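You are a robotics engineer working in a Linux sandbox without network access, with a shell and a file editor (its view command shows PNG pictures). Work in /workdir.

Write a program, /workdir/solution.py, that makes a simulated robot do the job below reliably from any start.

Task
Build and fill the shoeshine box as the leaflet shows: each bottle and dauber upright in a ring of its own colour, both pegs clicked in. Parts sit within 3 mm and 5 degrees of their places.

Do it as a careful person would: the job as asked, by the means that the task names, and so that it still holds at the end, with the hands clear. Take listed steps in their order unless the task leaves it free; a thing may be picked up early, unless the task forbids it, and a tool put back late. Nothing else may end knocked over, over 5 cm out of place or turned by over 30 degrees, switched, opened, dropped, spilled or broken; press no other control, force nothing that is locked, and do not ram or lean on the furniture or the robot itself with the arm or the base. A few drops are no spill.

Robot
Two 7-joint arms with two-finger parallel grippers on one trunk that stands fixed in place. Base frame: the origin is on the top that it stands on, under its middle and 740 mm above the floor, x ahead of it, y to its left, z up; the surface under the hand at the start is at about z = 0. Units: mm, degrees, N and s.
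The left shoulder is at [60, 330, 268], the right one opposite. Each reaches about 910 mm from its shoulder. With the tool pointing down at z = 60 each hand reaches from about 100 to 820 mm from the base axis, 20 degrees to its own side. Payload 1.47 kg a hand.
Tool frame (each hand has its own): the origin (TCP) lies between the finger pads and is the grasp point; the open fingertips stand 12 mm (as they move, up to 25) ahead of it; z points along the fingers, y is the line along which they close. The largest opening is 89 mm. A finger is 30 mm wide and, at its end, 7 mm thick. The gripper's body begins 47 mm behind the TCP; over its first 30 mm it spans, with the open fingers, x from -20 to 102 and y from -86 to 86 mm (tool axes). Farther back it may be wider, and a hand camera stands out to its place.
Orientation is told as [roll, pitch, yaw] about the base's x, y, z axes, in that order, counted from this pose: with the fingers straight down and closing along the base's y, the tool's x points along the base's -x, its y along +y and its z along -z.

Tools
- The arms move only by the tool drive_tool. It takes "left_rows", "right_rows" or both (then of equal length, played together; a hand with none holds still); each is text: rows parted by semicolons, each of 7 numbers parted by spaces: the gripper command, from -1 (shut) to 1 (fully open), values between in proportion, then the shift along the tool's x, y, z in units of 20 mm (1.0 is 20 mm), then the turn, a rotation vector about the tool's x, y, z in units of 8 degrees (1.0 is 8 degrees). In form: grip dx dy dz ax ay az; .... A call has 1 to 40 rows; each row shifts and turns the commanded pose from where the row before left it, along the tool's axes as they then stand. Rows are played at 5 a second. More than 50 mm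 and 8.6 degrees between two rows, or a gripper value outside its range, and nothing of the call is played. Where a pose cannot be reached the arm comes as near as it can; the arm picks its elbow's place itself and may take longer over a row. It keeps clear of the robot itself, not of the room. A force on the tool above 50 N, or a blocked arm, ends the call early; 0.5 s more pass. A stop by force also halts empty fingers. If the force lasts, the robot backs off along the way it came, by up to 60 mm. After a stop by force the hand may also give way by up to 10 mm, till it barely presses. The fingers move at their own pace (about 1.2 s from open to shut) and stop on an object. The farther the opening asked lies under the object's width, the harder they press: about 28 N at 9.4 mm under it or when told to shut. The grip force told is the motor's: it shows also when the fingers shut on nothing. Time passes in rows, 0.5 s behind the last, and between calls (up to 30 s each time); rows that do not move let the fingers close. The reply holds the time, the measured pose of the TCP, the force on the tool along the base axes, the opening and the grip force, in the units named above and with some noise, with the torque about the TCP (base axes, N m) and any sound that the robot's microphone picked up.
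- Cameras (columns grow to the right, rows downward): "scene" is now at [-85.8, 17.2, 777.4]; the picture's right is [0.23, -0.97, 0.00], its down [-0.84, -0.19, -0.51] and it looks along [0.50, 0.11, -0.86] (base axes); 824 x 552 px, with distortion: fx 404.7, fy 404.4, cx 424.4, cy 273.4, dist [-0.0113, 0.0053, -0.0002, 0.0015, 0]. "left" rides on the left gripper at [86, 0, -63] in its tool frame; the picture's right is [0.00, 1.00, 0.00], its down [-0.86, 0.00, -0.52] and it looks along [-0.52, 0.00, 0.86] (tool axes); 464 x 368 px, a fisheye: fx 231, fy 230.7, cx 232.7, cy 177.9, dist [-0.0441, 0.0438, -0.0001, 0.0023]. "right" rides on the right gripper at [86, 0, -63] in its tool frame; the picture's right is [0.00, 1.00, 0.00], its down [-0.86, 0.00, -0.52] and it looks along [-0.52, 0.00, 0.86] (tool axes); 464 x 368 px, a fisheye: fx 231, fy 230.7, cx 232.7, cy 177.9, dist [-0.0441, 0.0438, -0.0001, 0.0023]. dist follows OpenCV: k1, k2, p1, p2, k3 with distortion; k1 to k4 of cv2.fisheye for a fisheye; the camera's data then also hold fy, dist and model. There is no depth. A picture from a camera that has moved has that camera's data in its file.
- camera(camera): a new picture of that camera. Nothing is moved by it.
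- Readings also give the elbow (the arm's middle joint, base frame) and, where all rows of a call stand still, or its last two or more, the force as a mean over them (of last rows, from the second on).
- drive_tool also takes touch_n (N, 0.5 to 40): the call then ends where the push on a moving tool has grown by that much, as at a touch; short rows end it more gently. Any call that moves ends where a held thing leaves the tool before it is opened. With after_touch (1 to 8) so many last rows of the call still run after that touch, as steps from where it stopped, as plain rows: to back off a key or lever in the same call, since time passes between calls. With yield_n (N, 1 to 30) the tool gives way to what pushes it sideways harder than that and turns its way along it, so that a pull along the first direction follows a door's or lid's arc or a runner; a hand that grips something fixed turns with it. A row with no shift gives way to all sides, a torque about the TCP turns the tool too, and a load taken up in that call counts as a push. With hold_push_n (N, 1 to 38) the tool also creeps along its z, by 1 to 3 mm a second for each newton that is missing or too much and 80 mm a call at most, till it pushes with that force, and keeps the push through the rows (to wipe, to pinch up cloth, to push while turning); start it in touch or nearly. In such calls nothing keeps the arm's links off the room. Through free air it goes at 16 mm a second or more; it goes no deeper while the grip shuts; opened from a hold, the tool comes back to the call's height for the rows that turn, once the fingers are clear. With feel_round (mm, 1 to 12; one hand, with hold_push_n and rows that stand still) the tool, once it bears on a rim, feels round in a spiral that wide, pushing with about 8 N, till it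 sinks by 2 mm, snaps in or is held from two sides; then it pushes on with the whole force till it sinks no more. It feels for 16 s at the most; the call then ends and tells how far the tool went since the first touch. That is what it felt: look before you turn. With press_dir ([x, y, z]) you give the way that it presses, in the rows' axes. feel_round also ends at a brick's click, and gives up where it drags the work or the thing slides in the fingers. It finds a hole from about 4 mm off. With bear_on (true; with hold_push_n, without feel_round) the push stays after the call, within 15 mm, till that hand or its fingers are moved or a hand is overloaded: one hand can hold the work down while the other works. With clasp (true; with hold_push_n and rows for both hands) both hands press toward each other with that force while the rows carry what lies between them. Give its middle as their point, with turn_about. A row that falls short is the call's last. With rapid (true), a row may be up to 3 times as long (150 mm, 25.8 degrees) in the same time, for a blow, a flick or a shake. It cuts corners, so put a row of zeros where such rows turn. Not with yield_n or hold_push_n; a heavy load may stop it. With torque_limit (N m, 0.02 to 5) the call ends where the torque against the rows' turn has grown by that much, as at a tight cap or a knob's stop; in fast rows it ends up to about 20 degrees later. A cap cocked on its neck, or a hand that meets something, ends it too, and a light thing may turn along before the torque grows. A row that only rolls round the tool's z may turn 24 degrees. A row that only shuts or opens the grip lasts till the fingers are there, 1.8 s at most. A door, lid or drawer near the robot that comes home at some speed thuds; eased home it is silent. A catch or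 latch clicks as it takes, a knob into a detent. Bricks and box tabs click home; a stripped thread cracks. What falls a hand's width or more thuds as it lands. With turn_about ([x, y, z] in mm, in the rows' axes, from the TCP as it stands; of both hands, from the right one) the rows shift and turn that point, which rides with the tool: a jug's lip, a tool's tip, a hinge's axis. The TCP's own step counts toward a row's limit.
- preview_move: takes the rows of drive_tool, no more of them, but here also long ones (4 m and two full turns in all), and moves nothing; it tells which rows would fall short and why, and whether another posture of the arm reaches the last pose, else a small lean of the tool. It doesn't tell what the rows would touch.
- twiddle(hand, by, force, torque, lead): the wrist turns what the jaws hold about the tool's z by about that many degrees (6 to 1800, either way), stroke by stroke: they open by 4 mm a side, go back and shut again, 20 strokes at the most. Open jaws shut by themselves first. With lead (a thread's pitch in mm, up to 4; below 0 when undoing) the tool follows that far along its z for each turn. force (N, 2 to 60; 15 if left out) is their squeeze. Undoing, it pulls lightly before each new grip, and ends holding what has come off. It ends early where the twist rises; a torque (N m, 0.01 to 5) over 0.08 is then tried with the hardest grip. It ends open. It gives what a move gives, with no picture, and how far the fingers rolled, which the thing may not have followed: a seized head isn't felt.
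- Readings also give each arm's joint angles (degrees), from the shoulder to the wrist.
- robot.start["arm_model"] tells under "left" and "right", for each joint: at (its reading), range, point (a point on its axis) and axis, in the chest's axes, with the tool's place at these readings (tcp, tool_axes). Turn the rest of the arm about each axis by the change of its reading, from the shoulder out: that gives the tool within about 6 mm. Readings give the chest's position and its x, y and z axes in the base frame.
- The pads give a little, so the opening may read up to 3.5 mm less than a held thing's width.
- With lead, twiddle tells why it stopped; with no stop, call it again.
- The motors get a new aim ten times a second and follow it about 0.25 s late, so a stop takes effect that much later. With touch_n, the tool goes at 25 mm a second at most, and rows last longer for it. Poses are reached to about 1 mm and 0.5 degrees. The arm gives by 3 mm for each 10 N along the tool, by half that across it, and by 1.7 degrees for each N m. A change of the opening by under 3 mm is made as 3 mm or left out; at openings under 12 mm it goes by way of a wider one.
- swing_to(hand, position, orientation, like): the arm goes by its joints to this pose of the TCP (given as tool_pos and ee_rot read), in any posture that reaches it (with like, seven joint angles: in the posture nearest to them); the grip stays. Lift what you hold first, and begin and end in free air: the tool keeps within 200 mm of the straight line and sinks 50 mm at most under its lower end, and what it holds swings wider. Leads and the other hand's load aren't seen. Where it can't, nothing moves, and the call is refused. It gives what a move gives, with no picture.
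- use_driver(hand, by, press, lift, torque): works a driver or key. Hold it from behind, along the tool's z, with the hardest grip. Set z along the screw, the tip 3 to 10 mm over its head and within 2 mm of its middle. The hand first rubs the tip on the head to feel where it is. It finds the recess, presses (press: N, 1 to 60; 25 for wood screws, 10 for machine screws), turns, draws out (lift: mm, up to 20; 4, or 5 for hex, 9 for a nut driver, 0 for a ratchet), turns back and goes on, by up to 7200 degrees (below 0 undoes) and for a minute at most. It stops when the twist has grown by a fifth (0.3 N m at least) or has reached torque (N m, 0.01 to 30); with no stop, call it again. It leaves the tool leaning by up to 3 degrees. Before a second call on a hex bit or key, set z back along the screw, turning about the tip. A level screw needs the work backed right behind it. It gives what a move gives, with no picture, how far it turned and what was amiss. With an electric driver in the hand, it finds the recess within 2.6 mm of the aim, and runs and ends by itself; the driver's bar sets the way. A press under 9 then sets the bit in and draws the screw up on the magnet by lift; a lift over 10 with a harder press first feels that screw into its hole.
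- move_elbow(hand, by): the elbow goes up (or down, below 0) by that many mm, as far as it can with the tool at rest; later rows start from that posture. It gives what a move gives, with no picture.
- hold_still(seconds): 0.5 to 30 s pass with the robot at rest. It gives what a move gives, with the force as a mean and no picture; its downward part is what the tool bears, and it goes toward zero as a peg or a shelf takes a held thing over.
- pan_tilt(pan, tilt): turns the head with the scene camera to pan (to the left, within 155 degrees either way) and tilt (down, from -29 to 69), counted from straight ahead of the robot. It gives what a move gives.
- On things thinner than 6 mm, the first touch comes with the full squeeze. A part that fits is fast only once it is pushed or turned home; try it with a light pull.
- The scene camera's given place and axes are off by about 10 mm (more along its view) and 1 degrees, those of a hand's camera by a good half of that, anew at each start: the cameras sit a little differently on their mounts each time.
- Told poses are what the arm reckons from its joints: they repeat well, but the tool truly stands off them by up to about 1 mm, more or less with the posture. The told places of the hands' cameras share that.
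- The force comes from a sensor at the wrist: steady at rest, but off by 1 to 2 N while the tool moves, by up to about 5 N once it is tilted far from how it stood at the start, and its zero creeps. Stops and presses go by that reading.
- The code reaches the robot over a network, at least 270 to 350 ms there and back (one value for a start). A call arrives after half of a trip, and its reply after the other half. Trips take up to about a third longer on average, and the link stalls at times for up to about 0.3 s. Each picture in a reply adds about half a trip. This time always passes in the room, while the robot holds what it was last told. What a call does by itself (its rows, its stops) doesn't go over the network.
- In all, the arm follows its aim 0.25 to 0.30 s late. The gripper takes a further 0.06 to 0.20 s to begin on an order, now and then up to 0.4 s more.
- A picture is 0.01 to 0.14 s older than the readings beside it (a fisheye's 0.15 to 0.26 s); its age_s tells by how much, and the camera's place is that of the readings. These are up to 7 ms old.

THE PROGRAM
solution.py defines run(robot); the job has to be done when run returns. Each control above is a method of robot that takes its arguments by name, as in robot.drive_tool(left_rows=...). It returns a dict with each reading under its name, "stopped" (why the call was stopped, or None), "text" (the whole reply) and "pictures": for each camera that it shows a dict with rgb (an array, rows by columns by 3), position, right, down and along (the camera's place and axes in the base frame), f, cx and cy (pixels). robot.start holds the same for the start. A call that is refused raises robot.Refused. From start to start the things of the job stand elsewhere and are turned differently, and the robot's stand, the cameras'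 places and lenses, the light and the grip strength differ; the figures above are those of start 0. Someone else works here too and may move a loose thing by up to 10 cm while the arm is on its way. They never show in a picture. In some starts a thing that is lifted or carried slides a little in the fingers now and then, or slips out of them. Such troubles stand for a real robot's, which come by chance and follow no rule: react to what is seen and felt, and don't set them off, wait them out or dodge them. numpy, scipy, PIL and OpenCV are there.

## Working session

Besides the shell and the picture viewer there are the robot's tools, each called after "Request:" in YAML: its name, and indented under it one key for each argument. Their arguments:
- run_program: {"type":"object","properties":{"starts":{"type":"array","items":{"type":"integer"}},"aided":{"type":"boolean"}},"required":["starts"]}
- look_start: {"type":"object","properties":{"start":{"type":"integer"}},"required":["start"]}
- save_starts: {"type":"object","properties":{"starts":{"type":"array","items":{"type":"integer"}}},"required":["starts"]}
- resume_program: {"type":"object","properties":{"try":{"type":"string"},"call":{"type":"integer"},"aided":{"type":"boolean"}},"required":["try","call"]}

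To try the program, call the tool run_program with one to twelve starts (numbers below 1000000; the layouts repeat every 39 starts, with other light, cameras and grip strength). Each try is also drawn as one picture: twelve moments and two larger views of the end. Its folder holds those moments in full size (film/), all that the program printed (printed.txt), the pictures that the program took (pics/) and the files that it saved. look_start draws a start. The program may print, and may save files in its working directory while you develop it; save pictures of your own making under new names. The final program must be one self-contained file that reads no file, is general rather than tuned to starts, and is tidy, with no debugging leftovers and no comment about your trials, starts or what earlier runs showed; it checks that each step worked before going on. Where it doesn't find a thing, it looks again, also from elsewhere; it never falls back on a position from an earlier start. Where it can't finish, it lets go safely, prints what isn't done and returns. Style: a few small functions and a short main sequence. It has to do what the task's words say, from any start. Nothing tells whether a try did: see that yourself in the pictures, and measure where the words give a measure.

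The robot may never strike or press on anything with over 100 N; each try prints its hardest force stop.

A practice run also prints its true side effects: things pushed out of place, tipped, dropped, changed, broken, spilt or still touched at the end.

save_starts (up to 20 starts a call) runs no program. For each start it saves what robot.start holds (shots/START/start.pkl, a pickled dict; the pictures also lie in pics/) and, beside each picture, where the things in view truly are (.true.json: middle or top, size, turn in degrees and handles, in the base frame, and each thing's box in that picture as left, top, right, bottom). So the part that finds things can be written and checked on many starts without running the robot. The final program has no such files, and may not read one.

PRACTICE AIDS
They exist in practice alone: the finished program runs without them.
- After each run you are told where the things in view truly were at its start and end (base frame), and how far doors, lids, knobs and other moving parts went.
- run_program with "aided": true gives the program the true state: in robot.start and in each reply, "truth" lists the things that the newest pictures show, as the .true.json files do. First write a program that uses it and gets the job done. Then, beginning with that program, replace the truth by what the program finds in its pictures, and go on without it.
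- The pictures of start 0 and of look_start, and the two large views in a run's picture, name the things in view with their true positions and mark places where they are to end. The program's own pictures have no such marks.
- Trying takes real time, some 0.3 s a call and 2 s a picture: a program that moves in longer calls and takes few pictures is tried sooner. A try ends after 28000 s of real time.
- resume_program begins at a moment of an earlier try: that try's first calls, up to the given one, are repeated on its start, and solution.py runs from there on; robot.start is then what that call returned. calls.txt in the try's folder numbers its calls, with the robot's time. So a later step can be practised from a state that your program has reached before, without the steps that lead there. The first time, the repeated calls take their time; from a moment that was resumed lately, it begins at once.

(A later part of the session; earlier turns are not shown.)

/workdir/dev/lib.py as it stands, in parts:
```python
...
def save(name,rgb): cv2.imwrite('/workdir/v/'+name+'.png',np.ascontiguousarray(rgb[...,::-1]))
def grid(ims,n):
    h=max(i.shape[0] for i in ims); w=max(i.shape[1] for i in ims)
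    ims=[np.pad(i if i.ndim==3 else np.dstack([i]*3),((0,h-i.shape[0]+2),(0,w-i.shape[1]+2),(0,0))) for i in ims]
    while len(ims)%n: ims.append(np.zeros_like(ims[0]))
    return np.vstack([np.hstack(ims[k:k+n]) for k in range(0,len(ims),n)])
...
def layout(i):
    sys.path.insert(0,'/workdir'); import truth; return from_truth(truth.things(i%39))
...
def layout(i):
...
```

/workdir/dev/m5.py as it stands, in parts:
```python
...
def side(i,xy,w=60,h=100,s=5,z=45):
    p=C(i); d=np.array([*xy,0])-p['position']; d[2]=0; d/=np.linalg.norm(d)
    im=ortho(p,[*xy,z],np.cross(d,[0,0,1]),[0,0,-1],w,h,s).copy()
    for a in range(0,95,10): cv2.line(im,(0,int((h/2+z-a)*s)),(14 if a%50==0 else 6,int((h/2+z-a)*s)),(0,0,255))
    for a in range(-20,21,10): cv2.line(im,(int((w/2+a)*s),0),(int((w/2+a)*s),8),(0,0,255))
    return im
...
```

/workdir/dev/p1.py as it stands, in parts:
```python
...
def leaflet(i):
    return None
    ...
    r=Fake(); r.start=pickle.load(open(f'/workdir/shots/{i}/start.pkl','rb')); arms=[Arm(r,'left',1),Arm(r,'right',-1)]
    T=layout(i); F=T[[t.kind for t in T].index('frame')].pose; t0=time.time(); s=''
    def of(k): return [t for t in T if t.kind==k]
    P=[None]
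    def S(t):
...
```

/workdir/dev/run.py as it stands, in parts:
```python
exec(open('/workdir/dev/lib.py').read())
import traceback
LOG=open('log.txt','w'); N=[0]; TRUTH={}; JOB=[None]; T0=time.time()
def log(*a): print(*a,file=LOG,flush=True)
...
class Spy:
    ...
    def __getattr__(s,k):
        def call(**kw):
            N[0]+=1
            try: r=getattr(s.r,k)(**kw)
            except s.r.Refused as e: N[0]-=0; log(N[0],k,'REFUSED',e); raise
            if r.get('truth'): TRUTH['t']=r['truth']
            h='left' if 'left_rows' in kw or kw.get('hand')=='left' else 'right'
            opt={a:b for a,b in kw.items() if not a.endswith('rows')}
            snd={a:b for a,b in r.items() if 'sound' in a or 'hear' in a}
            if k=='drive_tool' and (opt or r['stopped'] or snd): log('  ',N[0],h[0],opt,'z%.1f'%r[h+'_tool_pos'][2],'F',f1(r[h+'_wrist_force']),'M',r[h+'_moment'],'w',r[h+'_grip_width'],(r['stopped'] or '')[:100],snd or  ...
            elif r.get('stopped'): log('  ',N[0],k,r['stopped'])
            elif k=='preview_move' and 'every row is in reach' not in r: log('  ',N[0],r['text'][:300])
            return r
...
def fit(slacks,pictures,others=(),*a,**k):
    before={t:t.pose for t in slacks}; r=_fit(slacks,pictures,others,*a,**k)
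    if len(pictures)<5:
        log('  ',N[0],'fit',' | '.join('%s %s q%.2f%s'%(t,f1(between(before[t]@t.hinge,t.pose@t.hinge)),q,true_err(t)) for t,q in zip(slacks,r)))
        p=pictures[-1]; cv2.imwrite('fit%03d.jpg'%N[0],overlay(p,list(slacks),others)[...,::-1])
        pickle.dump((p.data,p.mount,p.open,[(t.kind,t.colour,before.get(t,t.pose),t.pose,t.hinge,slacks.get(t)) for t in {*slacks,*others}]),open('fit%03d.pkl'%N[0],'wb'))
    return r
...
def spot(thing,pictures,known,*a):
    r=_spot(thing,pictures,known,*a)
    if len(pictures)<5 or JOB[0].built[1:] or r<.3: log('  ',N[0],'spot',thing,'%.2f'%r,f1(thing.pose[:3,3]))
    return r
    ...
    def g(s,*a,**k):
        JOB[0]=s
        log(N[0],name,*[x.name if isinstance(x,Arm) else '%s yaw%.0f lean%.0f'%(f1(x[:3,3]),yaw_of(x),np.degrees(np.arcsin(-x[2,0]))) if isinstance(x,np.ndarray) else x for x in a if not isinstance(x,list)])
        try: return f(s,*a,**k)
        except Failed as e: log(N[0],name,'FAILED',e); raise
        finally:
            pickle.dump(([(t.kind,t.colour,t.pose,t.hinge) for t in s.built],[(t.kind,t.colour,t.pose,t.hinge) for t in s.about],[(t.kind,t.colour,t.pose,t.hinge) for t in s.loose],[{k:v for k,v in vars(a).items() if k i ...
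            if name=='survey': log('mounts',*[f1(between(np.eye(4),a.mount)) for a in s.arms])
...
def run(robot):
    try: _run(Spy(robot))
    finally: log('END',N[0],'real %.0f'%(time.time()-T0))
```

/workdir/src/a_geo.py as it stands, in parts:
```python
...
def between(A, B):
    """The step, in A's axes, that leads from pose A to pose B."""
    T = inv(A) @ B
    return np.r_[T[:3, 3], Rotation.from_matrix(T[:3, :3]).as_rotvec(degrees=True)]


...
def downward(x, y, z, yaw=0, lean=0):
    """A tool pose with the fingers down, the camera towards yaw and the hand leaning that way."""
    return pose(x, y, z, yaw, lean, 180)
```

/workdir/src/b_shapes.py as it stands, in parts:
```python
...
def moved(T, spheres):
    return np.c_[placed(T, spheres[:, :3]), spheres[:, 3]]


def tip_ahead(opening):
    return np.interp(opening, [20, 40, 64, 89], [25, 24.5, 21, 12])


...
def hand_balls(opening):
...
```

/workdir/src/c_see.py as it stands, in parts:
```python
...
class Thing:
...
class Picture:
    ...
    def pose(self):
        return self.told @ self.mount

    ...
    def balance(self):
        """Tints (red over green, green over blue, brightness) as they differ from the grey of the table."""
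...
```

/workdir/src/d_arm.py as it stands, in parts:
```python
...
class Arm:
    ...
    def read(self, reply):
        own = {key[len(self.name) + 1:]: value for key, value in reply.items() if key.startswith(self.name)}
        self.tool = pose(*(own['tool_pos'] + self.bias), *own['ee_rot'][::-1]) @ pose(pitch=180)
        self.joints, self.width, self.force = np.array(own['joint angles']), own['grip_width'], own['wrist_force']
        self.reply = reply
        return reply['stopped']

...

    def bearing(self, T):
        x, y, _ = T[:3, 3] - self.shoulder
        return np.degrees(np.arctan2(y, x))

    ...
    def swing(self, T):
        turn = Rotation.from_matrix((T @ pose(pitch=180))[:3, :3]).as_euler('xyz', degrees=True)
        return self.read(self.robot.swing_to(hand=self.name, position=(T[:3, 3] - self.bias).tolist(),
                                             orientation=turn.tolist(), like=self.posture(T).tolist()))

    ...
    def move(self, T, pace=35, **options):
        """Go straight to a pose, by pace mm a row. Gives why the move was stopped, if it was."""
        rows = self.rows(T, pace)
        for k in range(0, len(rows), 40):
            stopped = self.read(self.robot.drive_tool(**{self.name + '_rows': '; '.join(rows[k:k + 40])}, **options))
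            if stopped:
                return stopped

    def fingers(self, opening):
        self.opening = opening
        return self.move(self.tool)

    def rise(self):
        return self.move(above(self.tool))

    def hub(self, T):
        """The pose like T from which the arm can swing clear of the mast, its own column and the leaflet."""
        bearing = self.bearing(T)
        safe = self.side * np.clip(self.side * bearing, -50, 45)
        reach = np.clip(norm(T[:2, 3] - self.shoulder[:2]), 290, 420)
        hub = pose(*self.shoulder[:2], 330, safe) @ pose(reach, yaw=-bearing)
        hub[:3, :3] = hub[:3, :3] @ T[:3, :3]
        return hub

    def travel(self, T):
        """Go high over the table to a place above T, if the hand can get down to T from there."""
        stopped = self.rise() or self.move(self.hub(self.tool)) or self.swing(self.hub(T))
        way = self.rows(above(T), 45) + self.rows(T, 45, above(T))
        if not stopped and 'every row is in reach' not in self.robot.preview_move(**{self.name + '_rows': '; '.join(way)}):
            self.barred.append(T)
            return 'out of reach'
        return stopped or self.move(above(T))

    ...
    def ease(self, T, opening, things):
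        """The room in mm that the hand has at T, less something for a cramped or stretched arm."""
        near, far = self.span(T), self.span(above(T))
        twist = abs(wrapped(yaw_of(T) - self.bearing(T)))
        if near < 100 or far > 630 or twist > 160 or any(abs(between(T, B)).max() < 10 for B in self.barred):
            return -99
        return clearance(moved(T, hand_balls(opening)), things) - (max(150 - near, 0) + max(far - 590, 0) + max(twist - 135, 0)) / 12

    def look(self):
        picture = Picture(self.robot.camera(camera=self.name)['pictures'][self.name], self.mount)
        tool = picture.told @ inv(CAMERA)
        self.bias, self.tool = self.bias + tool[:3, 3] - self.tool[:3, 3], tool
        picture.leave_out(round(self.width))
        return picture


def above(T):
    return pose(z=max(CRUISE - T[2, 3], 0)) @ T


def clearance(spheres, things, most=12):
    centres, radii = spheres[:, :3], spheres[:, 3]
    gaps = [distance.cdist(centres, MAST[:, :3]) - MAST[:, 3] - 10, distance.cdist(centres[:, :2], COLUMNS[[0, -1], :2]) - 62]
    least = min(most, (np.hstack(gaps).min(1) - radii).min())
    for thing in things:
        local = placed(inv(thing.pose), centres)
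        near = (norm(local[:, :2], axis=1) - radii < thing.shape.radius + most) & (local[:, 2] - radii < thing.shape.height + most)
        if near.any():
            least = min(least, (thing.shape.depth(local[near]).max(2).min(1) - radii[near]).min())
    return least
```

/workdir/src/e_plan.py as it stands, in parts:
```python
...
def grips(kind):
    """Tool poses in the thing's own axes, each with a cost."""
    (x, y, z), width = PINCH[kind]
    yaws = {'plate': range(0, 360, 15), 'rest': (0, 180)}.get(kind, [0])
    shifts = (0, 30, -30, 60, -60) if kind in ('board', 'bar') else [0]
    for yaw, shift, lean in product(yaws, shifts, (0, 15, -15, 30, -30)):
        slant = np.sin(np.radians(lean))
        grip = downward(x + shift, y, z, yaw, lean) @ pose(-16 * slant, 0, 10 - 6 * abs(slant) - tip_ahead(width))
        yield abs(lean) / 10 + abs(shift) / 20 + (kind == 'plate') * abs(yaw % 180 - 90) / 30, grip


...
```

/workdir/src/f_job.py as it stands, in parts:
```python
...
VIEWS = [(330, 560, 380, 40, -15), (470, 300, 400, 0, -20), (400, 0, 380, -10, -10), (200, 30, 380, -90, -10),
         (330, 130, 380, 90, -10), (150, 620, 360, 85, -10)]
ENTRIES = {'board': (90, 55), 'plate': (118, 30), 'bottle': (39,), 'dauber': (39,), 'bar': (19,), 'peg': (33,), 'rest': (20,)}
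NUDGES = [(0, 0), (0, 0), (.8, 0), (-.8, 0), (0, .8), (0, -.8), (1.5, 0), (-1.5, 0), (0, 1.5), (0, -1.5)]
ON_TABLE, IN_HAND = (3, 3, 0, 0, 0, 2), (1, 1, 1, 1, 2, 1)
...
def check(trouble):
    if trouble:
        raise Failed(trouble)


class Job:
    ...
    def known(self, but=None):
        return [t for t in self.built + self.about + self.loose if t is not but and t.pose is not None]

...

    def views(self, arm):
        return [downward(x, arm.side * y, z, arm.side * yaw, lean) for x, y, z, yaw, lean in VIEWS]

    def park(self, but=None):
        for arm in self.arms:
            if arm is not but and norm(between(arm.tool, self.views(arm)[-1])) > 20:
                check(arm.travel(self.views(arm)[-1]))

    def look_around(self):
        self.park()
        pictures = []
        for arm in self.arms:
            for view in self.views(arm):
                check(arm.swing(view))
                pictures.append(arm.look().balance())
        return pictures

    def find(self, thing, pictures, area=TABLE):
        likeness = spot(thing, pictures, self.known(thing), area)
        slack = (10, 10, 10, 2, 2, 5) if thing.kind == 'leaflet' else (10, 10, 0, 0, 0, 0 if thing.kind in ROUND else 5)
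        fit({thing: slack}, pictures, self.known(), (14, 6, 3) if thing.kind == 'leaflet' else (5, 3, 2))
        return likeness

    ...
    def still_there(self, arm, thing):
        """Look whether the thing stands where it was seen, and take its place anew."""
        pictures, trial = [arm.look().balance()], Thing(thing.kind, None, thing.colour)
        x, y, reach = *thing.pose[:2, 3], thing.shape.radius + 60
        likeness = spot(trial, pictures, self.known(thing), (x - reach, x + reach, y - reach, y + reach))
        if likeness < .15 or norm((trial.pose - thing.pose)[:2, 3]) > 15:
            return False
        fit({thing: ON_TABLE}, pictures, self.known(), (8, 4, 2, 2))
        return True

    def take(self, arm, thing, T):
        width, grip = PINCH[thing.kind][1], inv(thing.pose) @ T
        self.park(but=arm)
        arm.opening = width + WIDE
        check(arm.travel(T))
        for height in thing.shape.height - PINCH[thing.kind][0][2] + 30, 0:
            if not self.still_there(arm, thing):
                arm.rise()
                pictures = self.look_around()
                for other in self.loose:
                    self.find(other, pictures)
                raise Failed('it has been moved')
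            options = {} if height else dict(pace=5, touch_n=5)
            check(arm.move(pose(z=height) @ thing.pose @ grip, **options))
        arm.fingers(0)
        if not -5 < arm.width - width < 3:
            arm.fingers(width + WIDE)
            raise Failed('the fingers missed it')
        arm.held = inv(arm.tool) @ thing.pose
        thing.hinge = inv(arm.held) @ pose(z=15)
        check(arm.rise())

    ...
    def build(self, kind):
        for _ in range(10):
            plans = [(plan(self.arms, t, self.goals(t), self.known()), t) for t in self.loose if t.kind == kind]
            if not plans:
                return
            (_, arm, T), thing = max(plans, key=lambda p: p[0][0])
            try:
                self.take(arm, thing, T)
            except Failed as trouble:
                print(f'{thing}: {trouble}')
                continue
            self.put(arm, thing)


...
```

```bash
cd /workdir/runs/014_start0; head -12 log.txt | cut -c1-220; grep -n "take left plate" log.txt; awk '/take left plate/{c++} c>=1' log.txt | grep -v spot | head -48 | cut -c1-250; grep -A1 "take left blue bottle" log.txt | cut -c1-400 | head -12; tail -1 log.txt
```

```text
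0 survey
   34 spot leaflet 0.23 [655.0 102.5 0.0]
mounts [1.4 2.5 -2.6 -0.0 -0.3 0.1] [-1.8 3.8 4.1 -0.1 -0.6 0.2]
34 take right board [291.0 -238.8 57.0] yaw90 lean-0
   40 spot board 0.48 [290.5 -239.4 6.0]
   40 fit board [-0.2 -0.1 -0.0 -0.0 0.0 -0.4] q1.00 err[1.1 1.0 -0.0] -0.0
   42 spot board 0.48 [290.5 -262.1 6.0]
72 take FAILED it has been moved
72 take right board [290.9 -238.2 57.0] yaw90 lean0
   78 spot board 0.47 [290.4 -238.8 6.0]
   78 fit board [-0.3 -0.3 -0.0 -0.0 0.0 -0.4] q0.99 err[1.3 1.5 -0.0] -0.1
   80 spot board 0.49 [290.7 -259.1 6.0]
54:414 take left plate [463.2 362.4 36.0] yaw-3 lean-0
59:452 take left plate [494.5 417.9 36.0] yaw-5 lean-0
414 take left plate [463.2 362.4 36.0] yaw-3 lean-0
   420 fit plate [0.2 0.3 0.0 -0.0 0.0 -0.1] q1.00 err[1.5 -0.2 0.0] -0.3
452 take FAILED it has been moved
452 take left plate [494.5 417.9 36.0] yaw-5 lean-0
   458 fit plate [1.0 -0.3 0.0 -0.0 0.0 0.0] q1.00 err[1.0 0.3 -0.0] -0.0
   460 fit plate [0.2 -0.5 0.0 -0.0 0.0 0.0] q0.97 err[0.6 0.2 0.0] 0.0
   461 l {'touch_n': 5} z37.1 F [0.3 -0.3 -0.6] M [0.03, 0.06, 0.01] w 31.6  
463 put left plate
   469 fit plate [0.4 0.4 -0.9 -0.1 0.0 -0.0] q0.95 err[-0.5 -0.3 0.9] -0.5 | frame [-1.6 -1.2 -0.0 -0.0 -0.0 -0.3] q0.61 err[-0.6 -0.7 0.0] 0.1
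   471 fit plate [0.0 -0.0 -0.0 -0.0 0.0 -0.0] q0.97 err[-0.9 -1.0 1.7] 0.0 | frame [0.1 -0.2 0.0 -0.0 -0.0 0.1] q0.51 err[-0.5 -0.8 0.0] 0.2
   473 l {'touch_n': 5} z104.5 F [0.0 0.0 -1.3] M [-0.03, 0.0, 0.0] w 16.0  
   474 fit plate [0.0 0.0 -0.0 -0.0 0.1 -0.1] q0.97 err[-0.3 -0.7 1.4] 0.2 | frame [0.2 0.5 0.0 -0.0 0.0 0.2] q0.63 err[-0.4 -0.2 0.0] 0.3
   476 fit plate [0.0 -0.0 -0.0 -0.0 0.0 -0.0] q0.98 err[-0.2 -0.4 1.2] 0.1 | frame [-0.1 -0.1 0.0 -0.0 0.0 -0.1] q0.64 err[-0.5 -0.3 0.0] 0.3
   478 l {'touch_n': 5} z74.0 F [-0.3 0.0 -0.2] M [0.06, -0.03, 0.02] w 16.0 stopped in row 13 (left hand): the force on the tool changed by as much as was asked; the commanded  
480 take left red bottle [261.2 485.7 88.8] yaw45 lean0
   486 fit red bottle [0.4 -1.5 -0.0 0.0 0.0 0.0] q0.80 err[0.6 0.2 -0.0]
   488 fit red bottle [-0.2 -0.0 0.0 0.0 -0.0 0.0] q0.67 err[0.4 0.2 -0.0]
   489 l {'touch_n': 5} z89.4 F [0.2 -0.1 -0.5] M [-0.02, 0.04, 0.0] w 45.6  
491 put left red bottle
   497 fit red bottle [0.1 0.5 0.2 0.0 0.0 0.0] q0.62 err[-0.8 0.2 0.3] | plate [-1.0 0.1 -0.0 0.0 0.0 -0.1] q0.99 err[0.3 -0.1 0.8] 0.0
   499 fit red bottle [-0.1 0.1 0.0 0.1 0.0 0.0] q0.63 err[-0.3 -0.4 0.5] | plate [0.5 -0.3 0.0 0.0 0.0 -0.0] q0.99 err[-0.3 0.0 0.8] -0.0
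   501 fit red bottle [0.0 0.0 0.0 -0.1 -0.1 0.0] q0.66 err[-0.9 0.6 -0.2] | plate [-0.0 0.2 -0.0 0.0 0.0 -0.0] q0.98 err[-0.2 -0.2 0.8] -0.0
   503 fit red bottle [-0.0 0.0 -0.0 0.2 0.1 0.0] q0.69 err[-1.2 0.2 0.6] | plate [0.1 -0.2 0.0 0.0 0.0 0.0] q0.97 err[-0.3 -0.0 0.8] 0.0
   505 l {'touch_n': 5} z102.5 F [-0.3 0.2 0.1] M [0.0, 0.02, 0.0] w 29.6 stopped in row 17 (left hand): the force on the tool changed by as much as was asked; the commanded  
507 take left brown bottle [262.8 593.7 88.8] yaw45 lean-0
   513 fit brown bottle [0.6 -1.5 -0.0 0.0 0.0 0.0] q0.83 err[1.4 0.2 0.0]
   515 fit brown bottle [-0.1 0.1 -0.0 0.0 0.0 0.0] q0.68 err[1.3 0.3 0.0]
   516 l {'touch_n': 5} z89.5 F [-0.1 -0.3 -0.5] M [0.03, 0.0, 0.0] w 45.6  
518 put left brown bottle
   524 fit brown bottle [-0.3 0.2 0.1 -0.2 -0.3 0.0] q0.51 err[-0.4 -0.4 0.4] | plate [-0.9 0.6 -0.0 0.0 0.0 -0.0] q0.99 err[0.8 -0.4 0.8] -0.0
   526 fit brown bottle [-0.2 0.1 0.2 0.2 0.1 0.0] q0.63 err[0.1 -0.4 0.5] | plate [0.6 -0.1 -0.0 0.0 0.0 -0.1] q0.96 err[0.1 -0.5 0.8] -0.1
   528 l {'touch_n': 5} z102.8 F [0.2 -0.2 -0.4] M [-0.02, 0.02, 0.01] w 30.0 stopped in row 17 (left hand): the force on the tool changed by as much as was asked; the commanded  
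530 take right blue bottle [233.0 239.5 88.8] yaw75 lean-0
   539 right hand would fall short: row 7, 8, 9, 10, 11, 12 (row 7: the arm would meet the other arm; short by 5.0 mm and 0.0 degrees; another posture of the arm reaches the last pose)
539 take FAILED out of reach
539 take right blue bottle [233.0 239.5 88.8] yaw60 lean-0
   543 right hand would fall short: row 8, 9, 10, 11, 12 (row 8: the arm would meet the other arm; short by 25.0 mm and 0.0 degrees; another posture of the arm reaches the last pose)
543 take FAILED out of reach
543 take right blue bottle [233.0 239.5 88.8] yaw90 lean-0
   547 right hand would fall short: row 7, 8, 9, 10, 11, 12 (row 7: the arm would meet the other arm; short by 5.0 mm and 0.0 degrees; another posture of the arm reaches the last pose)
547 take FAILED out of reach
547 take right blue bottle [233.0 239.5 88.8] yaw45 lean-0
   551 right hand would fall short: row 9, 10, 11, 12 (row 9: the arm would meet the other arm; short by 38.0 mm and 0.0 degrees; another posture of the arm reaches the last pose)
551 take FAILED out of reach
551 take right blue bottle [233.0 239.5 88.8] yaw105 lean-0
   557 fit blue bottle [0.1 0.3 -0.0 -0.0 0.0 -0.0] q0.83 err[0.1 0.7 -0.0]
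   559 fit blue bottle [-0.3 0.4 0.0 0.0 0.0 0.0] q0.65 err[-0.2 1.1 -0.0]
   560 r {'touch_n': 5} z88.2 F [0.1 0.2 -0.8] M [-0.06, -0.01, -0.01] w 45.6  
END 682 real 1100
```

```bash
cd /workdir/runs/014_start0; grep -A1 "take .* black" log.txt | grep -v '^--' | cut -c1-260 | head -44; grep -n "ouch" log.txt | tail -3 | cut -c1-200; tail -3 calls.txt; ls | head -30 | tr '\n' ' '
```

```text
574 take right black bottle [145.1 220.6 88.8] yaw75 lean-0
   578 right hand would fall short: row 6, 7, 8, 9 (row 6: the arm would meet the other arm; short by 27.0 mm and 3.0 degrees; no clear posture reaches the last pose from here; it does with the tool turned by [13.0, 7.0, 0.0] degrees about the base axes)
578 take right black bottle [145.1 220.6 88.8] yaw60 lean-0
   582 right hand would fall short: row 6, 7, 8, 9, 10, 11, 12 (row 6: the arm would meet the other arm; short by 29.0 mm and 3.0 degrees; no clear posture reaches the last pose from here; it does with the tool turned by [14.0, 4.0, 0.0] degrees about the base
582 take right black bottle [145.1 220.6 88.8] yaw45 lean-0
   586 right hand would fall short: row 6, 7, 8, 9, 10, 11, 12 (row 6: the arm would meet the other arm; short by 29.0 mm and 3.0 degrees; no clear posture reaches the last pose from here; it does with the tool turned by [15.0, 0.0, 0.0] degrees about the base
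662 take left black dauber [81.5 422.3 89.6] yaw75 lean30
   666 left hand would fall short: row 10 (row 10: the arm would meet the robot's body; short by 15.0 mm and 0.0 degrees; no clear posture reaches the last pose from here; it does with the tool turned by [8.0, -12.0, 5.0] degrees about the base axes)
666 take left black dauber [81.0 422.3 89.6] yaw90 lean30
   670 left hand would fall short: row 5 (row 5: the arm would meet the robot's body; short by 17.0 mm and 2.0 degrees; no clear posture reaches the last pose from here; it does with the tool turned by [11.0, 9.0, -5.0] degrees about the base axes)
670 take left black dauber [82.0 422.1 89.6] yaw60 lean30
   674 left hand would fall short: row 7, 8, 9, 10 (row 7: the arm would meet the robot's body; short by 26.0 mm and 0.0 degrees; no clear posture reaches the last pose from here)
674 take left black dauber [80.5 422.3 89.6] yaw105 lean30
   678 left hand would fall short: row 5 (row 5: the arm would meet the robot's body; short by 17.0 mm and 2.0 degrees; no clear posture reaches the last pose from here)
678 take left black dauber [82.5 421.7 89.6] yaw45 lean30
   682 left hand would fall short: row 5 (row 5: the arm would meet the robot's body; short by 18.0 mm and 3.0 degrees; no clear posture reaches the last pose from here)
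682 take None black dauber None
END 682 real 1100
145:   637 l {'touch_n': 5} z99.0 F [-0.3 -0.2 0.0] M [0.04, 0.02, 0.0] w 18.0 stopped in row 17 (left hand): the force on the tool changed by as much as was asked; the commanded  
151:   648 l {'touch_n': 5} z87.5 F [0.1 0.2 -1.6] M [-0.1, 0.1, 0.02] w 33.6  
155:   660 l {'touch_n': 5} z100.2 F [-0.1 0.3 2.4] M [-0.02, 0.08, 0.01] w 18.0  
680 1188.3 s drive_tool
681 1190.2 s swing_to
682 1190.7 s preview_move
calls.txt film film.png fit040.jpg fit040.pkl fit078.jpg fit078.pkl fit116.jpg fit116.pkl fit154.jpg fit154.pkl fit192.jpg fit192.pkl fit230.jpg fit230.pkl fit268.jpg fit268.pkl fit306.jpg fit306.pkl fit344.jpg fit344.pkl fit382.jpg fit382.pkl fit420.jpg fit420.pkl fit458.jpg fit458.pkl fit460.jpg fit460.pkl fit469.jpg 
```

```bash
cd /workdir; cat > dev/g.py <<'E'
import sys,cv2,numpy as np,glob
exec(open('/workdir/dev/lib.py').read().split('KIND=')[0].split('\n',2)[2])
d=glob.glob('/workdir/runs/'+sys.argv[1]+'*')[0]; ims=[]
for n in sys.argv[2:]:
    im=cv2.imread(d+'/fit%03d.jpg'%int(n))[...,::-1].copy(); cv2.putText(im,n,(10,30),0,1,(255,255,0),2); ims.append(im if len(sys.argv)<7 else cv2.resize(im,None,fx=.66,fy=.66,interpolation=cv2.INTER_AREA))
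save('a',grid(ims,min(len(ims),2 if len(ims)<5 else 3)))
E
python3 dev/g.py 014 469 476 488 503
```

```text
(no output)
```

View /workdir/v/a.png

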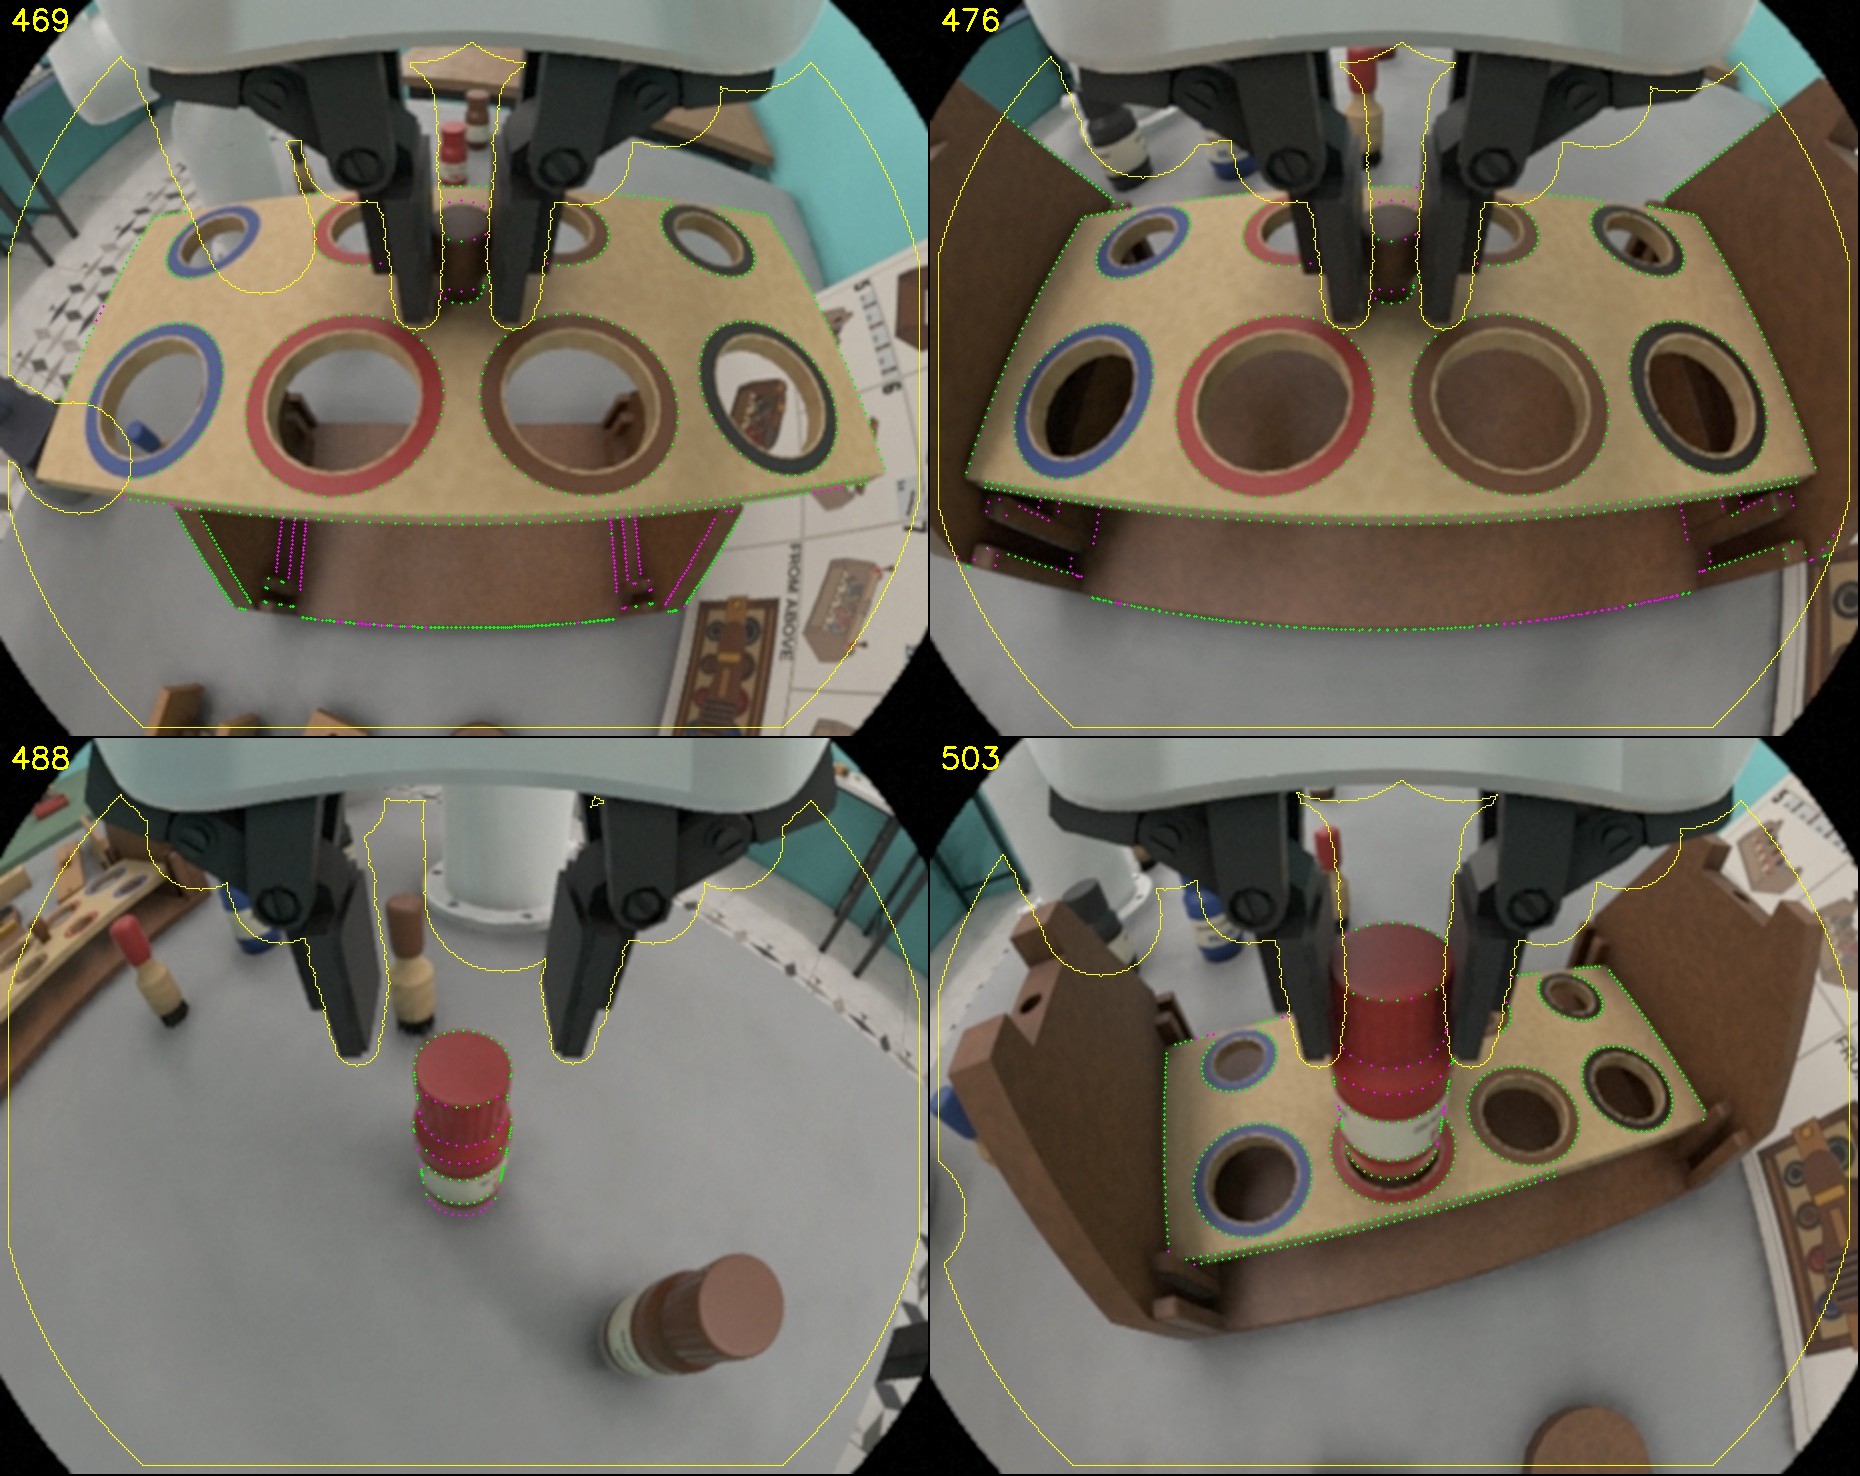

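```bash
cd /workdir; cat > solution.py <<'E'
exec(open('/workdir/dev/lib.py').read())
import re
def run(robot):
    L,R=Arm(robot,'left',1),Arm(robot,'right',-1)
    L.swing(downward(280,700,360,60,-10)); R.swing(downward(280,-700,360,-60,-10))
    L.fingers(34)
    for az in(77,-60):
      for psi,lean in((0,30),(0,40),(20,30),(-20,30),(20,40),(-20,40),(45,30),(-45,30),(0,15),(30,15),(-30,15)):
        P=lambda r,z: downward(60+r*np.cos(np.radians(az)),330+r*np.sin(np.radians(az)),z,az+psi,lean)
        L.swing(P(220,280)); s=''
        for r in(85,95,105,115,130):
          s+=' %d:'%r
          for zc in(280,185,130):
            rows=L.rows(P(r,zc),25)+L.rows(P(r,88),25,P(r,zc)); t=robot.preview_move(left_rows='; '.join(rows))
            s+='+' if 'every row is in reach' in t else 'B' if 'body' in t['text'] else 'S' if 'itself' in t['text'] else '?'
            if s[-1]=='?': print(t['text'],file=open('q.txt','a'))
        print(az,psi,lean,s)
E
```

```text
(no output)
```

Request:
run_program:
  starts: [0]
  aided: true

```text
start 0: the program ran to its end; ended at 158 s after 355 calls; force stops 0; side effects: none; picture: runs/015_start0/film.png
truly, at the start (base frame, mm): shoeshine frame middle [387.0, 82.0, 75.0], turned -164.0 degrees; side board middle [240.0, -240.0, 31.0], turned -90.0 degrees; side board middle [290.0, -240.0, 31.0], turned -90.0 degrees; cream bottle middle [145.0, 219.0, 44.0], turned -123.0 degrees; cream dauber middle [81.0, 419.0, 43.0], turned -116.0 degrees; cream bottle middle [262.0, 592.0, 44.0], turned -174.0 degrees; cream dauber middle [210.0, 396.0, 43.0], turned -168.0 degrees; cream bottle middle [261.0, 484.0, 44.0], turned -58.0 degrees; cream dauber middle [319.0, 260.0, 43.0], turned 26.0 degrees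; cream bottle middle [233.0, 239.0, 44.0], turned 123.0 degrees; cream dauber middle [143.0, 45.0, 43.0], turned 85.0 degrees; hole plate middle [469.0, 362.0, 16.0], turned -93.0 degrees; top bar middle [344.0, -236.0, 19.0], turned -94.0 degrees; footrest middle [463.0, -163.0, 14.0], turned -80.0 degrees; lock peg middle [692.0, -164.0, 21.0], turned 108.0 degrees; lock peg middle [606.0, -193.0, 21.0], turned 79.0 degrees
truly, at the end (base frame, mm): shoeshine frame middle [387.0, 82.0, 75.0], turned -164.0 degrees; side board middle [240.0, -240.0, 31.0], turned -90.0 degrees; side board middle [290.0, -240.0, 31.0], turned -90.0 degrees; cream bottle middle [145.0, 219.0, 44.0], turned -123.0 degrees; cream bottle middle [262.0, 592.0, 44.0], turned -174.0 degrees; cream dauber middle [210.0, 396.0, 43.0], turned -168.0 degrees; cream bottle middle [261.0, 484.0, 44.0], turned -58.0 degrees; cream dauber middle [319.0, 260.0, 43.0], turned 26.0 degrees; cream bottle middle [233.0, 239.0, 44.0], turned 123.0 degrees; cream dauber middle [143.0, 45.0, 43.0], turned 85.0 degrees; hole plate middle [469.0, 362.0, 16.0], turned -93.0 degrees; top bar middle [344.0, -236.0, 19.0], turned -94.0 degrees; footrest middle [463.0, -163.0, 14.0], turned -80.0 degrees; lock peg middle [692.0, -164.0, 21.0], turned 108.0 degrees; lock peg middle [606.0, -193.0, 21.0], turned 79.0 degrees
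77 0 30  85:BBB 95:BBB 105:+++ 115:+++ 130:+++
77 0 40  85:BBB 95:BBB 105:+++ 115:+++ 130:+++
77 20 30  85:BBB 95:BBB 105:+++ 115:+++ 130:+++
77 -20 30  85:BBB 95:BBB 105:+++ 115:+++ 130:+++
77 20 40  85:BBB 95:BBB 105:+++ 115:+++ 130:+++
77 -20 40  85:BBB 95:BBB 105:+++ 115:+++ 130:+++
77 45 30  85:BBB 95:BBB 105:+++ 115:+++ 130:+++
77 -45 30  85:BBB 95:BBB 105:B++ 115:+++ 130:+++
77 0 15  85:BBB 95:BBB 105:+++ 115:+++ 130:+++
77 30 15  85:BBB 95:BBB 105:BB+ 115:+++ 130:+++
77 -30 15  85:BBB 95:BBB 105:BB+ 115:+++ 130:+++
-60 0 30  85:BBB 95:BBB 105:+++ 115:+++ 130:+++
-60 0 40  85:BBB 95:BBB 105:+++ 115:+++ 130:+++
-60 20 30  85:BBB 95:BBB 105:BBB 115:+++ 130:+++
-60 -20 30  85:BBB 95:BBB 105:+++ 115:+++ 130:+++
-60 20 40  85:BBB 95:BBB 105:BBB 115:+++ 130:+++
-60 -20 40  85:BBB 95:BBB 105:+++ 115:+++ 130:+++
-60 45 30  85:BBB 95:BBB 105:BBB 115:+++ 130:+++
-60 -45 30  85:BBB 95:BBB 105:BBB 115:+++ 130:+++
-60 0 15  85:BBB 95:BBB 105:+++ 115:+++ 130:+++
-60 30 15  85:BBB 95:BBB 105:BBB 115:+++ 130:+++
-60 -30 15  85:BBB 95:BBB 105:BB+ 115:+++ 130:+++
```

```bash
cd /workdir; python3 - <<'E'
exec(open('/workdir/dev/lib.py').read())
o=[]
for i in range(39):
    for t in layout(i):
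        r=min(norm(t.pose[:2,3]-[60,330]),norm(t.pose[:2,3]-[60,-330]))
        if r<125: o.append((round(r),i,t.kind))
print(sorted(o))
E
cat > solution.py <<'E'
exec(open('/workdir/dev/lib.py').read())
def run(robot):
    L,R=Arm(robot,'left',1),Arm(robot,'right',-1)
    L.swing(downward(280,700,360,60,-10)); R.swing(downward(280,-700,360,-60,-10))
    az=77
    def pv(*Ts):
        rows=[]; a=L.tool
        for T in Ts: rows+=L.rows(T,30,a); a=T
        t=robot.preview_move(left_rows='; '.join(rows)); return '+' if 'every row is in reach' in t else 'B' if 'body' in t['text'] else '?'
    for lean in(20,30):
      P=lambda r,z: downward(60+r*np.cos(np.radians(az)),330+r*np.sin(np.radians(az)),z,az,lean)
      for w in(18,34,50,70,89):
        L.swing(P(220,280)); L.fingers(w)
        print(lean,w,' '.join('%d%s'%(r,pv(P(r,185),P(r,88))) for r in range(86,112,3)))
    G=pose(81,419)@pose(yaw=az)@downward(0,0,70,0,30)@pose(-8,0,7-25)
    print(L.move(pose(z=100)@G),L.move(G,10,touch_n=5),between(G,L.tool),L.joints)
    print(L.fingers(0),L.width,between(G,L.tool),L.reply['text'][:200])
    print('up',pv(pose(z=60)@G),'out+up',pv(pose(4,15,15)@G,pose(4,15,100)@G))
    print(L.move(pose(4,15,15)@G,10),between(G,L.tool),L.reply['text'][:200])
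    print(L.move(pose(4,15,100)@G),between(G,L.tool),L.joints)
E
```

```text
[(91, 0, 'dauber'), (92, 16, 'dauber'), (96, 11, 'dauber'), (106, 12, 'bottle'), (111, 13, 'bottle'), (113, 22, 'dauber'), (114, 7, 'dauber'), (115, 1, 'peg'), (115, 2, 'dauber'), (115, 5, 'bottle'), (115, 11, 'bottle'), (115, 38, 'bottle'), (116, 4, 'dauber'), (116, 16, 'bottle'), (116, 23, 'bottle'), (116, 35, 'bottle'), (117, 28, 'dauber'), (118, 33, 'dauber'), (119, 13, 'peg'), (120, 21, 'dauber'), (120, 33, 'bottle'), (122, 36, 'peg'), (124, 14, 'dauber')]
```

Request:
run_program:
  starts: [0]
  aided: true

```text
start 0: the program ran to its end; ended at 78 s after 119 calls; force stops 0; side effects: shine dauber black is still touched; picture: runs/016_start0/film.png
truly, at the start (base frame, mm): shoeshine frame middle [387.0, 82.0, 75.0], turned -164.0 degrees; side board middle [240.0, -240.0, 31.0], turned -90.0 degrees; side board middle [290.0, -240.0, 31.0], turned -90.0 degrees; cream bottle middle [145.0, 219.0, 44.0], turned -123.0 degrees; cream dauber middle [81.0, 419.0, 43.0], turned -116.0 degrees; cream bottle middle [262.0, 592.0, 44.0], turned -174.0 degrees; cream dauber middle [210.0, 396.0, 43.0], turned -168.0 degrees; cream bottle middle [261.0, 484.0, 44.0], turned -58.0 degrees; cream dauber middle [319.0, 260.0, 43.0], turned 26.0 degrees; cream bottle middle [233.0, 239.0, 44.0], turned 123.0 degrees; cream dauber middle [143.0, 45.0, 43.0], turned 85.0 degrees; hole plate middle [469.0, 362.0, 16.0], turned -93.0 degrees; top bar middle [344.0, -236.0, 19.0], turned -94.0 degrees; footrest middle [463.0, -163.0, 14.0], turned -80.0 degrees; lock peg middle [692.0, -164.0, 21.0], turned 108.0 degrees; lock peg middle [606.0, -193.0, 21.0],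 turned 79.0 degrees
truly, at the end (base frame, mm): shoeshine frame middle [387.0, 82.0, 75.0], turned -164.0 degrees; side board middle [240.0, -240.0, 31.0], turned -90.0 degrees; side board middle [290.0, -240.0, 31.0], turned -90.0 degrees; cream bottle middle [145.0, 219.0, 44.0], turned -123.0 degrees; cream bottle middle [262.0, 592.0, 44.0], turned -174.0 degrees; cream dauber middle [210.0, 396.0, 43.0], turned -168.0 degrees; cream bottle middle [261.0, 484.0, 44.0], turned -58.0 degrees; cream dauber middle [319.0, 260.0, 43.0], turned 26.0 degrees; cream bottle middle [233.0, 239.0, 44.0], turned 123.0 degrees; cream dauber middle [143.0, 45.0, 43.0], turned 85.0 degrees; hole plate middle [469.0, 362.0, 16.0], turned -93.0 degrees; top bar middle [344.0, -236.0, 19.0], turned -94.0 degrees; footrest middle [463.0, -163.0, 14.0], turned -80.0 degrees; lock peg middle [692.0, -164.0, 21.0], turned 108.0 degrees; lock peg middle [606.0, -193.0, 21.0], turned 79.0 degrees
20 18 86B 89B 92B 95+ 98+ 101+ 104+ 107+ 110+
20 34 86B 89B 92B 95+ 98+ 101+ 104+ 107+ 110+
20 50 86B 89B 92B 95+ 98+ 101+ 104+ 107+ 110+
20 70 86B 89B 92B 95+ 98+ 101+ 104+ 107+ 110+
20 89 86B 89B 92B 95+ 98+ 101+ 104+ 107+ 110+
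30 18 86B 89B 92B 95B 98+ 101+ 104+ 107+ 110+
30 34 86B 89B 92B 95B 98+ 101+ 104+ 107+ 110+
30 50 86B 89B 92B 95+ 98+ 101+ 104+ 107+ 110+
30 70 86B 89B 92+ 95+ 98+ 101+ 104+ 107+ 110+
30 89 86+ 89+ 92+ 95+ 98+ 101+ 104+ 107+ 110+
None None [ 0.13  0.16 -0.43 -0.15  0.3   0.09] [-74.4 -40.3  -3.2 174.5  -1.6  75.5   1.5]
None 17.6 [ 0.02  0.09 -0.37 -0.15  0.4   0.09] t: 74.0
left_tool_pos: [81.6, 421.2, 89.9]
left_ee_rot: [0.2, -29.6, -103.1]
left_wrist_force: [-0.5, 0.6, -2.3]
left_mean force: [-0.64, 0.57, -2.29]
left_moment: [-0.24, -0.05, 0.07]
left_grip_width
up + out+up +
None [  6.56   0.75 -21.58   0.05  -0.2   -0.09] t: 76.0
left_tool_pos: [85.9, 436.9, 105.0]
left_ee_rot: [-0.1, -30.2, -102.9]
left_wrist_force: [-0.7, 0.2, -2.9]
left_moment: [-0.23, -0.05, 0.06]
left_grip_width: 17.6
left_grip_force: 28.4
left_jo
None [-37.59   0.13 -93.66  -0.15  -0.2    0.09] [-74.4 -47.1  -2.3 160.5  -0.8  96.8   1.5]
```

```bash
cd /workdir
python3 - <<'E'
def sub(f,*pairs):
    s=open(f).read()
    for a,b in zip(pairs[::2],pairs[1::2]):
        assert s.count(a)==1,(f,a,s.count(a)); s=s.replace(a,b)
    open(f,'w').write(s)
import inspect
open('/workdir/dev/sub.py','w').write('''def sub(f,*pairs):
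    f='/workdir/'+f; s=open(f).read()
    for a,b in zip(pairs[::2],pairs[1::2]):
        assert s.count(a)==1,(f,a,s.count(a)); s=s.replace(a,b)
    open(f,'w').write(s)
''')
sub('/workdir/src/d_arm.py',
'''    def hub(self, T):
        """The pose like T from which the arm can swing clear of the mast, its own column and the leaflet."""
        bearing = self.bearing(T)
        safe = self.side * np.clip(self.side * bearing, -50, 45)
        reach = np.clip(norm(T[:2, 3] - self.shoulder[:2]), 290, 420)
''','''    def hub(self, T, bearings=(-50, 45), least=290):
        """The pose like T from which the arm can swing clear of the mast, its own column and the leaflet."""
        bearing = self.bearing(T)
        safe = self.side * np.clip(self.side * bearing, *bearings)
        reach = np.clip(norm(T[:2, 3] - self.shoulder[:2]), least, 420)
''',
'''        way = self.rows(above(T), 45)''','''        if not stopped and abs(self.bearing(self.tool) - self.bearing(T)) > 8:
            stopped = self.swing(self.hub(T, (-120, 120), 220))
        way = self.rows(above(T), 45)''',
'''        if near < 100 or far > 630 or twist > 160 or any(abs(between(T, B)).max() < 10 for B in self.barred):
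            return -99
        return clearance(moved(T, hand_balls(opening)), things) - (max(150 - near, 0) + max(far - 590, 0) + max(twist - 135, 0)) / 12
''','''        own, other = norm(T[:2, 3] - self.shoulder[:2] * [[1, 1], [1, -1]], axis=1)
        if min(near, own) < 100 or far > 630 or twist > 160 or any(abs(between(T, B)).max() < 10 for B in self.barred):
            return -99
        strain = np.maximum([150 - near, far - 590, twist - 135, (240 - other) / 2], 0).sum()
        return clearance(moved(T, hand_balls(opening)), things) - strain / 12
''',
"COLUMNS[[0, -1], :2]) - 62]","COLUMNS[[0, -1], :2]) - 66]")
sub('/workdir/src/e_plan.py',
"        grip = downward(x + shift, y, z, yaw, lean) @ pose(-16 * slant, 0, 10 - 6 * abs(slant) - tip_ahead(width))",
"        on_pad = pose((12 if kind in RING_Y else -16) * slant, 0, 10 - 6 * abs(slant) - tip_ahead(width))\n        grip = downward(x + shift, y, z, yaw, lean) @ on_pad")
sub('/workdir/src/f_job.py',
"(150, 620, 360, 85, -10)]","(150, 620, 360, 85, -10)]\nPARK = (290, 710, 360, 60, 0)",
'''    def views(self, arm):
        return [downward(x, arm.side * y, z, arm.side * yaw, lean) for x, y, z, yaw, lean in VIEWS]

''','',
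'''            if arm is not but and norm(between(arm.tool, self.views(arm)[-1])) > 20:
                check(arm.travel(self.views(arm)[-1]))
''','''            if arm is not but and norm(between(arm.tool, arm.own(*PARK))) > 20:
                check(arm.travel(arm.own(*PARK)))
''',
'''            for view in self.views(arm):
                check(arm.swing(view))
                pictures.append(arm.look().balance())
''','''            for view in VIEWS:
                check(arm.swing(arm.own(*view)))
                pictures.append(arm.look().balance())
            check(arm.swing(arm.own(*PARK)))
''',
'''        pictures, trial = [arm.look().balance()], Thing(thing.kind, None, thing.colour)
        x, y, reach = *thing.pose[:2, 3], thing.shape.radius + 60
        likeness = spot(trial, pictures, self.known(thing), (x - reach, x + reach, y - reach, y + reach))
        if likeness < .15 or norm((trial.pose - thing.pose)[:2, 3]) > 15:
            return False
        fit({thing: ON_TABLE}, pictures, self.known(), (8, 4, 2, 2))
        return True
''','''        return fit({thing: ON_TABLE}, [arm.look()], self.known(), (8, 4, 2, 2))[0] > .45

    def search(self, arm, thing):
        """Look for a thing near its last place, and failing that for all loose things on the whole table."""
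        check(arm.rise())
        x, y, reach = *thing.pose[:2, 3], thing.shape.radius + 130
        likeness = self.find(thing, [arm.look().balance()], (x - reach, x + reach, y - reach, y + reach))
        if likeness < .3:
            pictures = self.look_around()
            for other in self.loose:
                self.find(other, pictures)
''',
'''                arm.rise()
                pictures = self.look_around()
                for other in self.loose:
                    self.find(other, pictures)
''','''                self.search(arm, thing)
''',
'''            try:
                self.take''','''            check(arm is None and f'no grip reaches the {thing}')
            try:
                self.take''')
sub('/workdir/src/d_arm.py','''    def bearing(self, T):''','''    def own(self, x, y, z, yaw, lean):
        """A pose that is given for the left arm, on this arm's side."""
        return downward(x, self.side * y, z, self.side * yaw, lean)

    def bearing(self, T):''')
sub('/workdir/dev/run.py',"            try: r=getattr(s.r,k)(**kw)\n","            t0=time.time()\n            try: r=getattr(s.r,k)(**kw); TIME[k]=TIME.get(k,0)+np.array([1,time.time()-t0])\n",
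"TRUTH={};","TRUTH={}; TIME={};","'real %.0f'%(time.time()-T0))","'real %.0f'%(time.time()-T0),TIME)")
E
echo "exec(open('/workdir/dev/run.py').read())" > solution.py; python3 dev/p1.py 0 11 12 16 7 36 34
```

```text
0 2s  botL:12/l15 dauL:12/l15 dauL:6/l30 pegR:10/l30 resR:8
11 2s  boaR:11/l-15 boaR:10/l-30 botL:11/l15 dauL:11/l15 dauL:7/l30 resR:8
12 2s  boaR:9/l-30 botL:12/l15 botL:12/l15 botL:11/l15 dauL:12/l15 dauL:11/l-15 resR:8
16 2s  boaR:11/l-15 botL:11/l15 dauL:12/l15 dauL:5/l30 resR:8
7 2s  boaR:11/l-15 boaR:10/l-30 botL:12/l15 dauL:11/l15 dauL:11/l15 resR:8
36 2s  boaR:12/l-15 boaR:11/l-30 dauL:11/l15 pegR:11/l30 resR:8
34 3s  botL:12/l15 botR:12/l15 dauR:11/l15 dauL:10/l15 pegR:10/l15 resR:8
```

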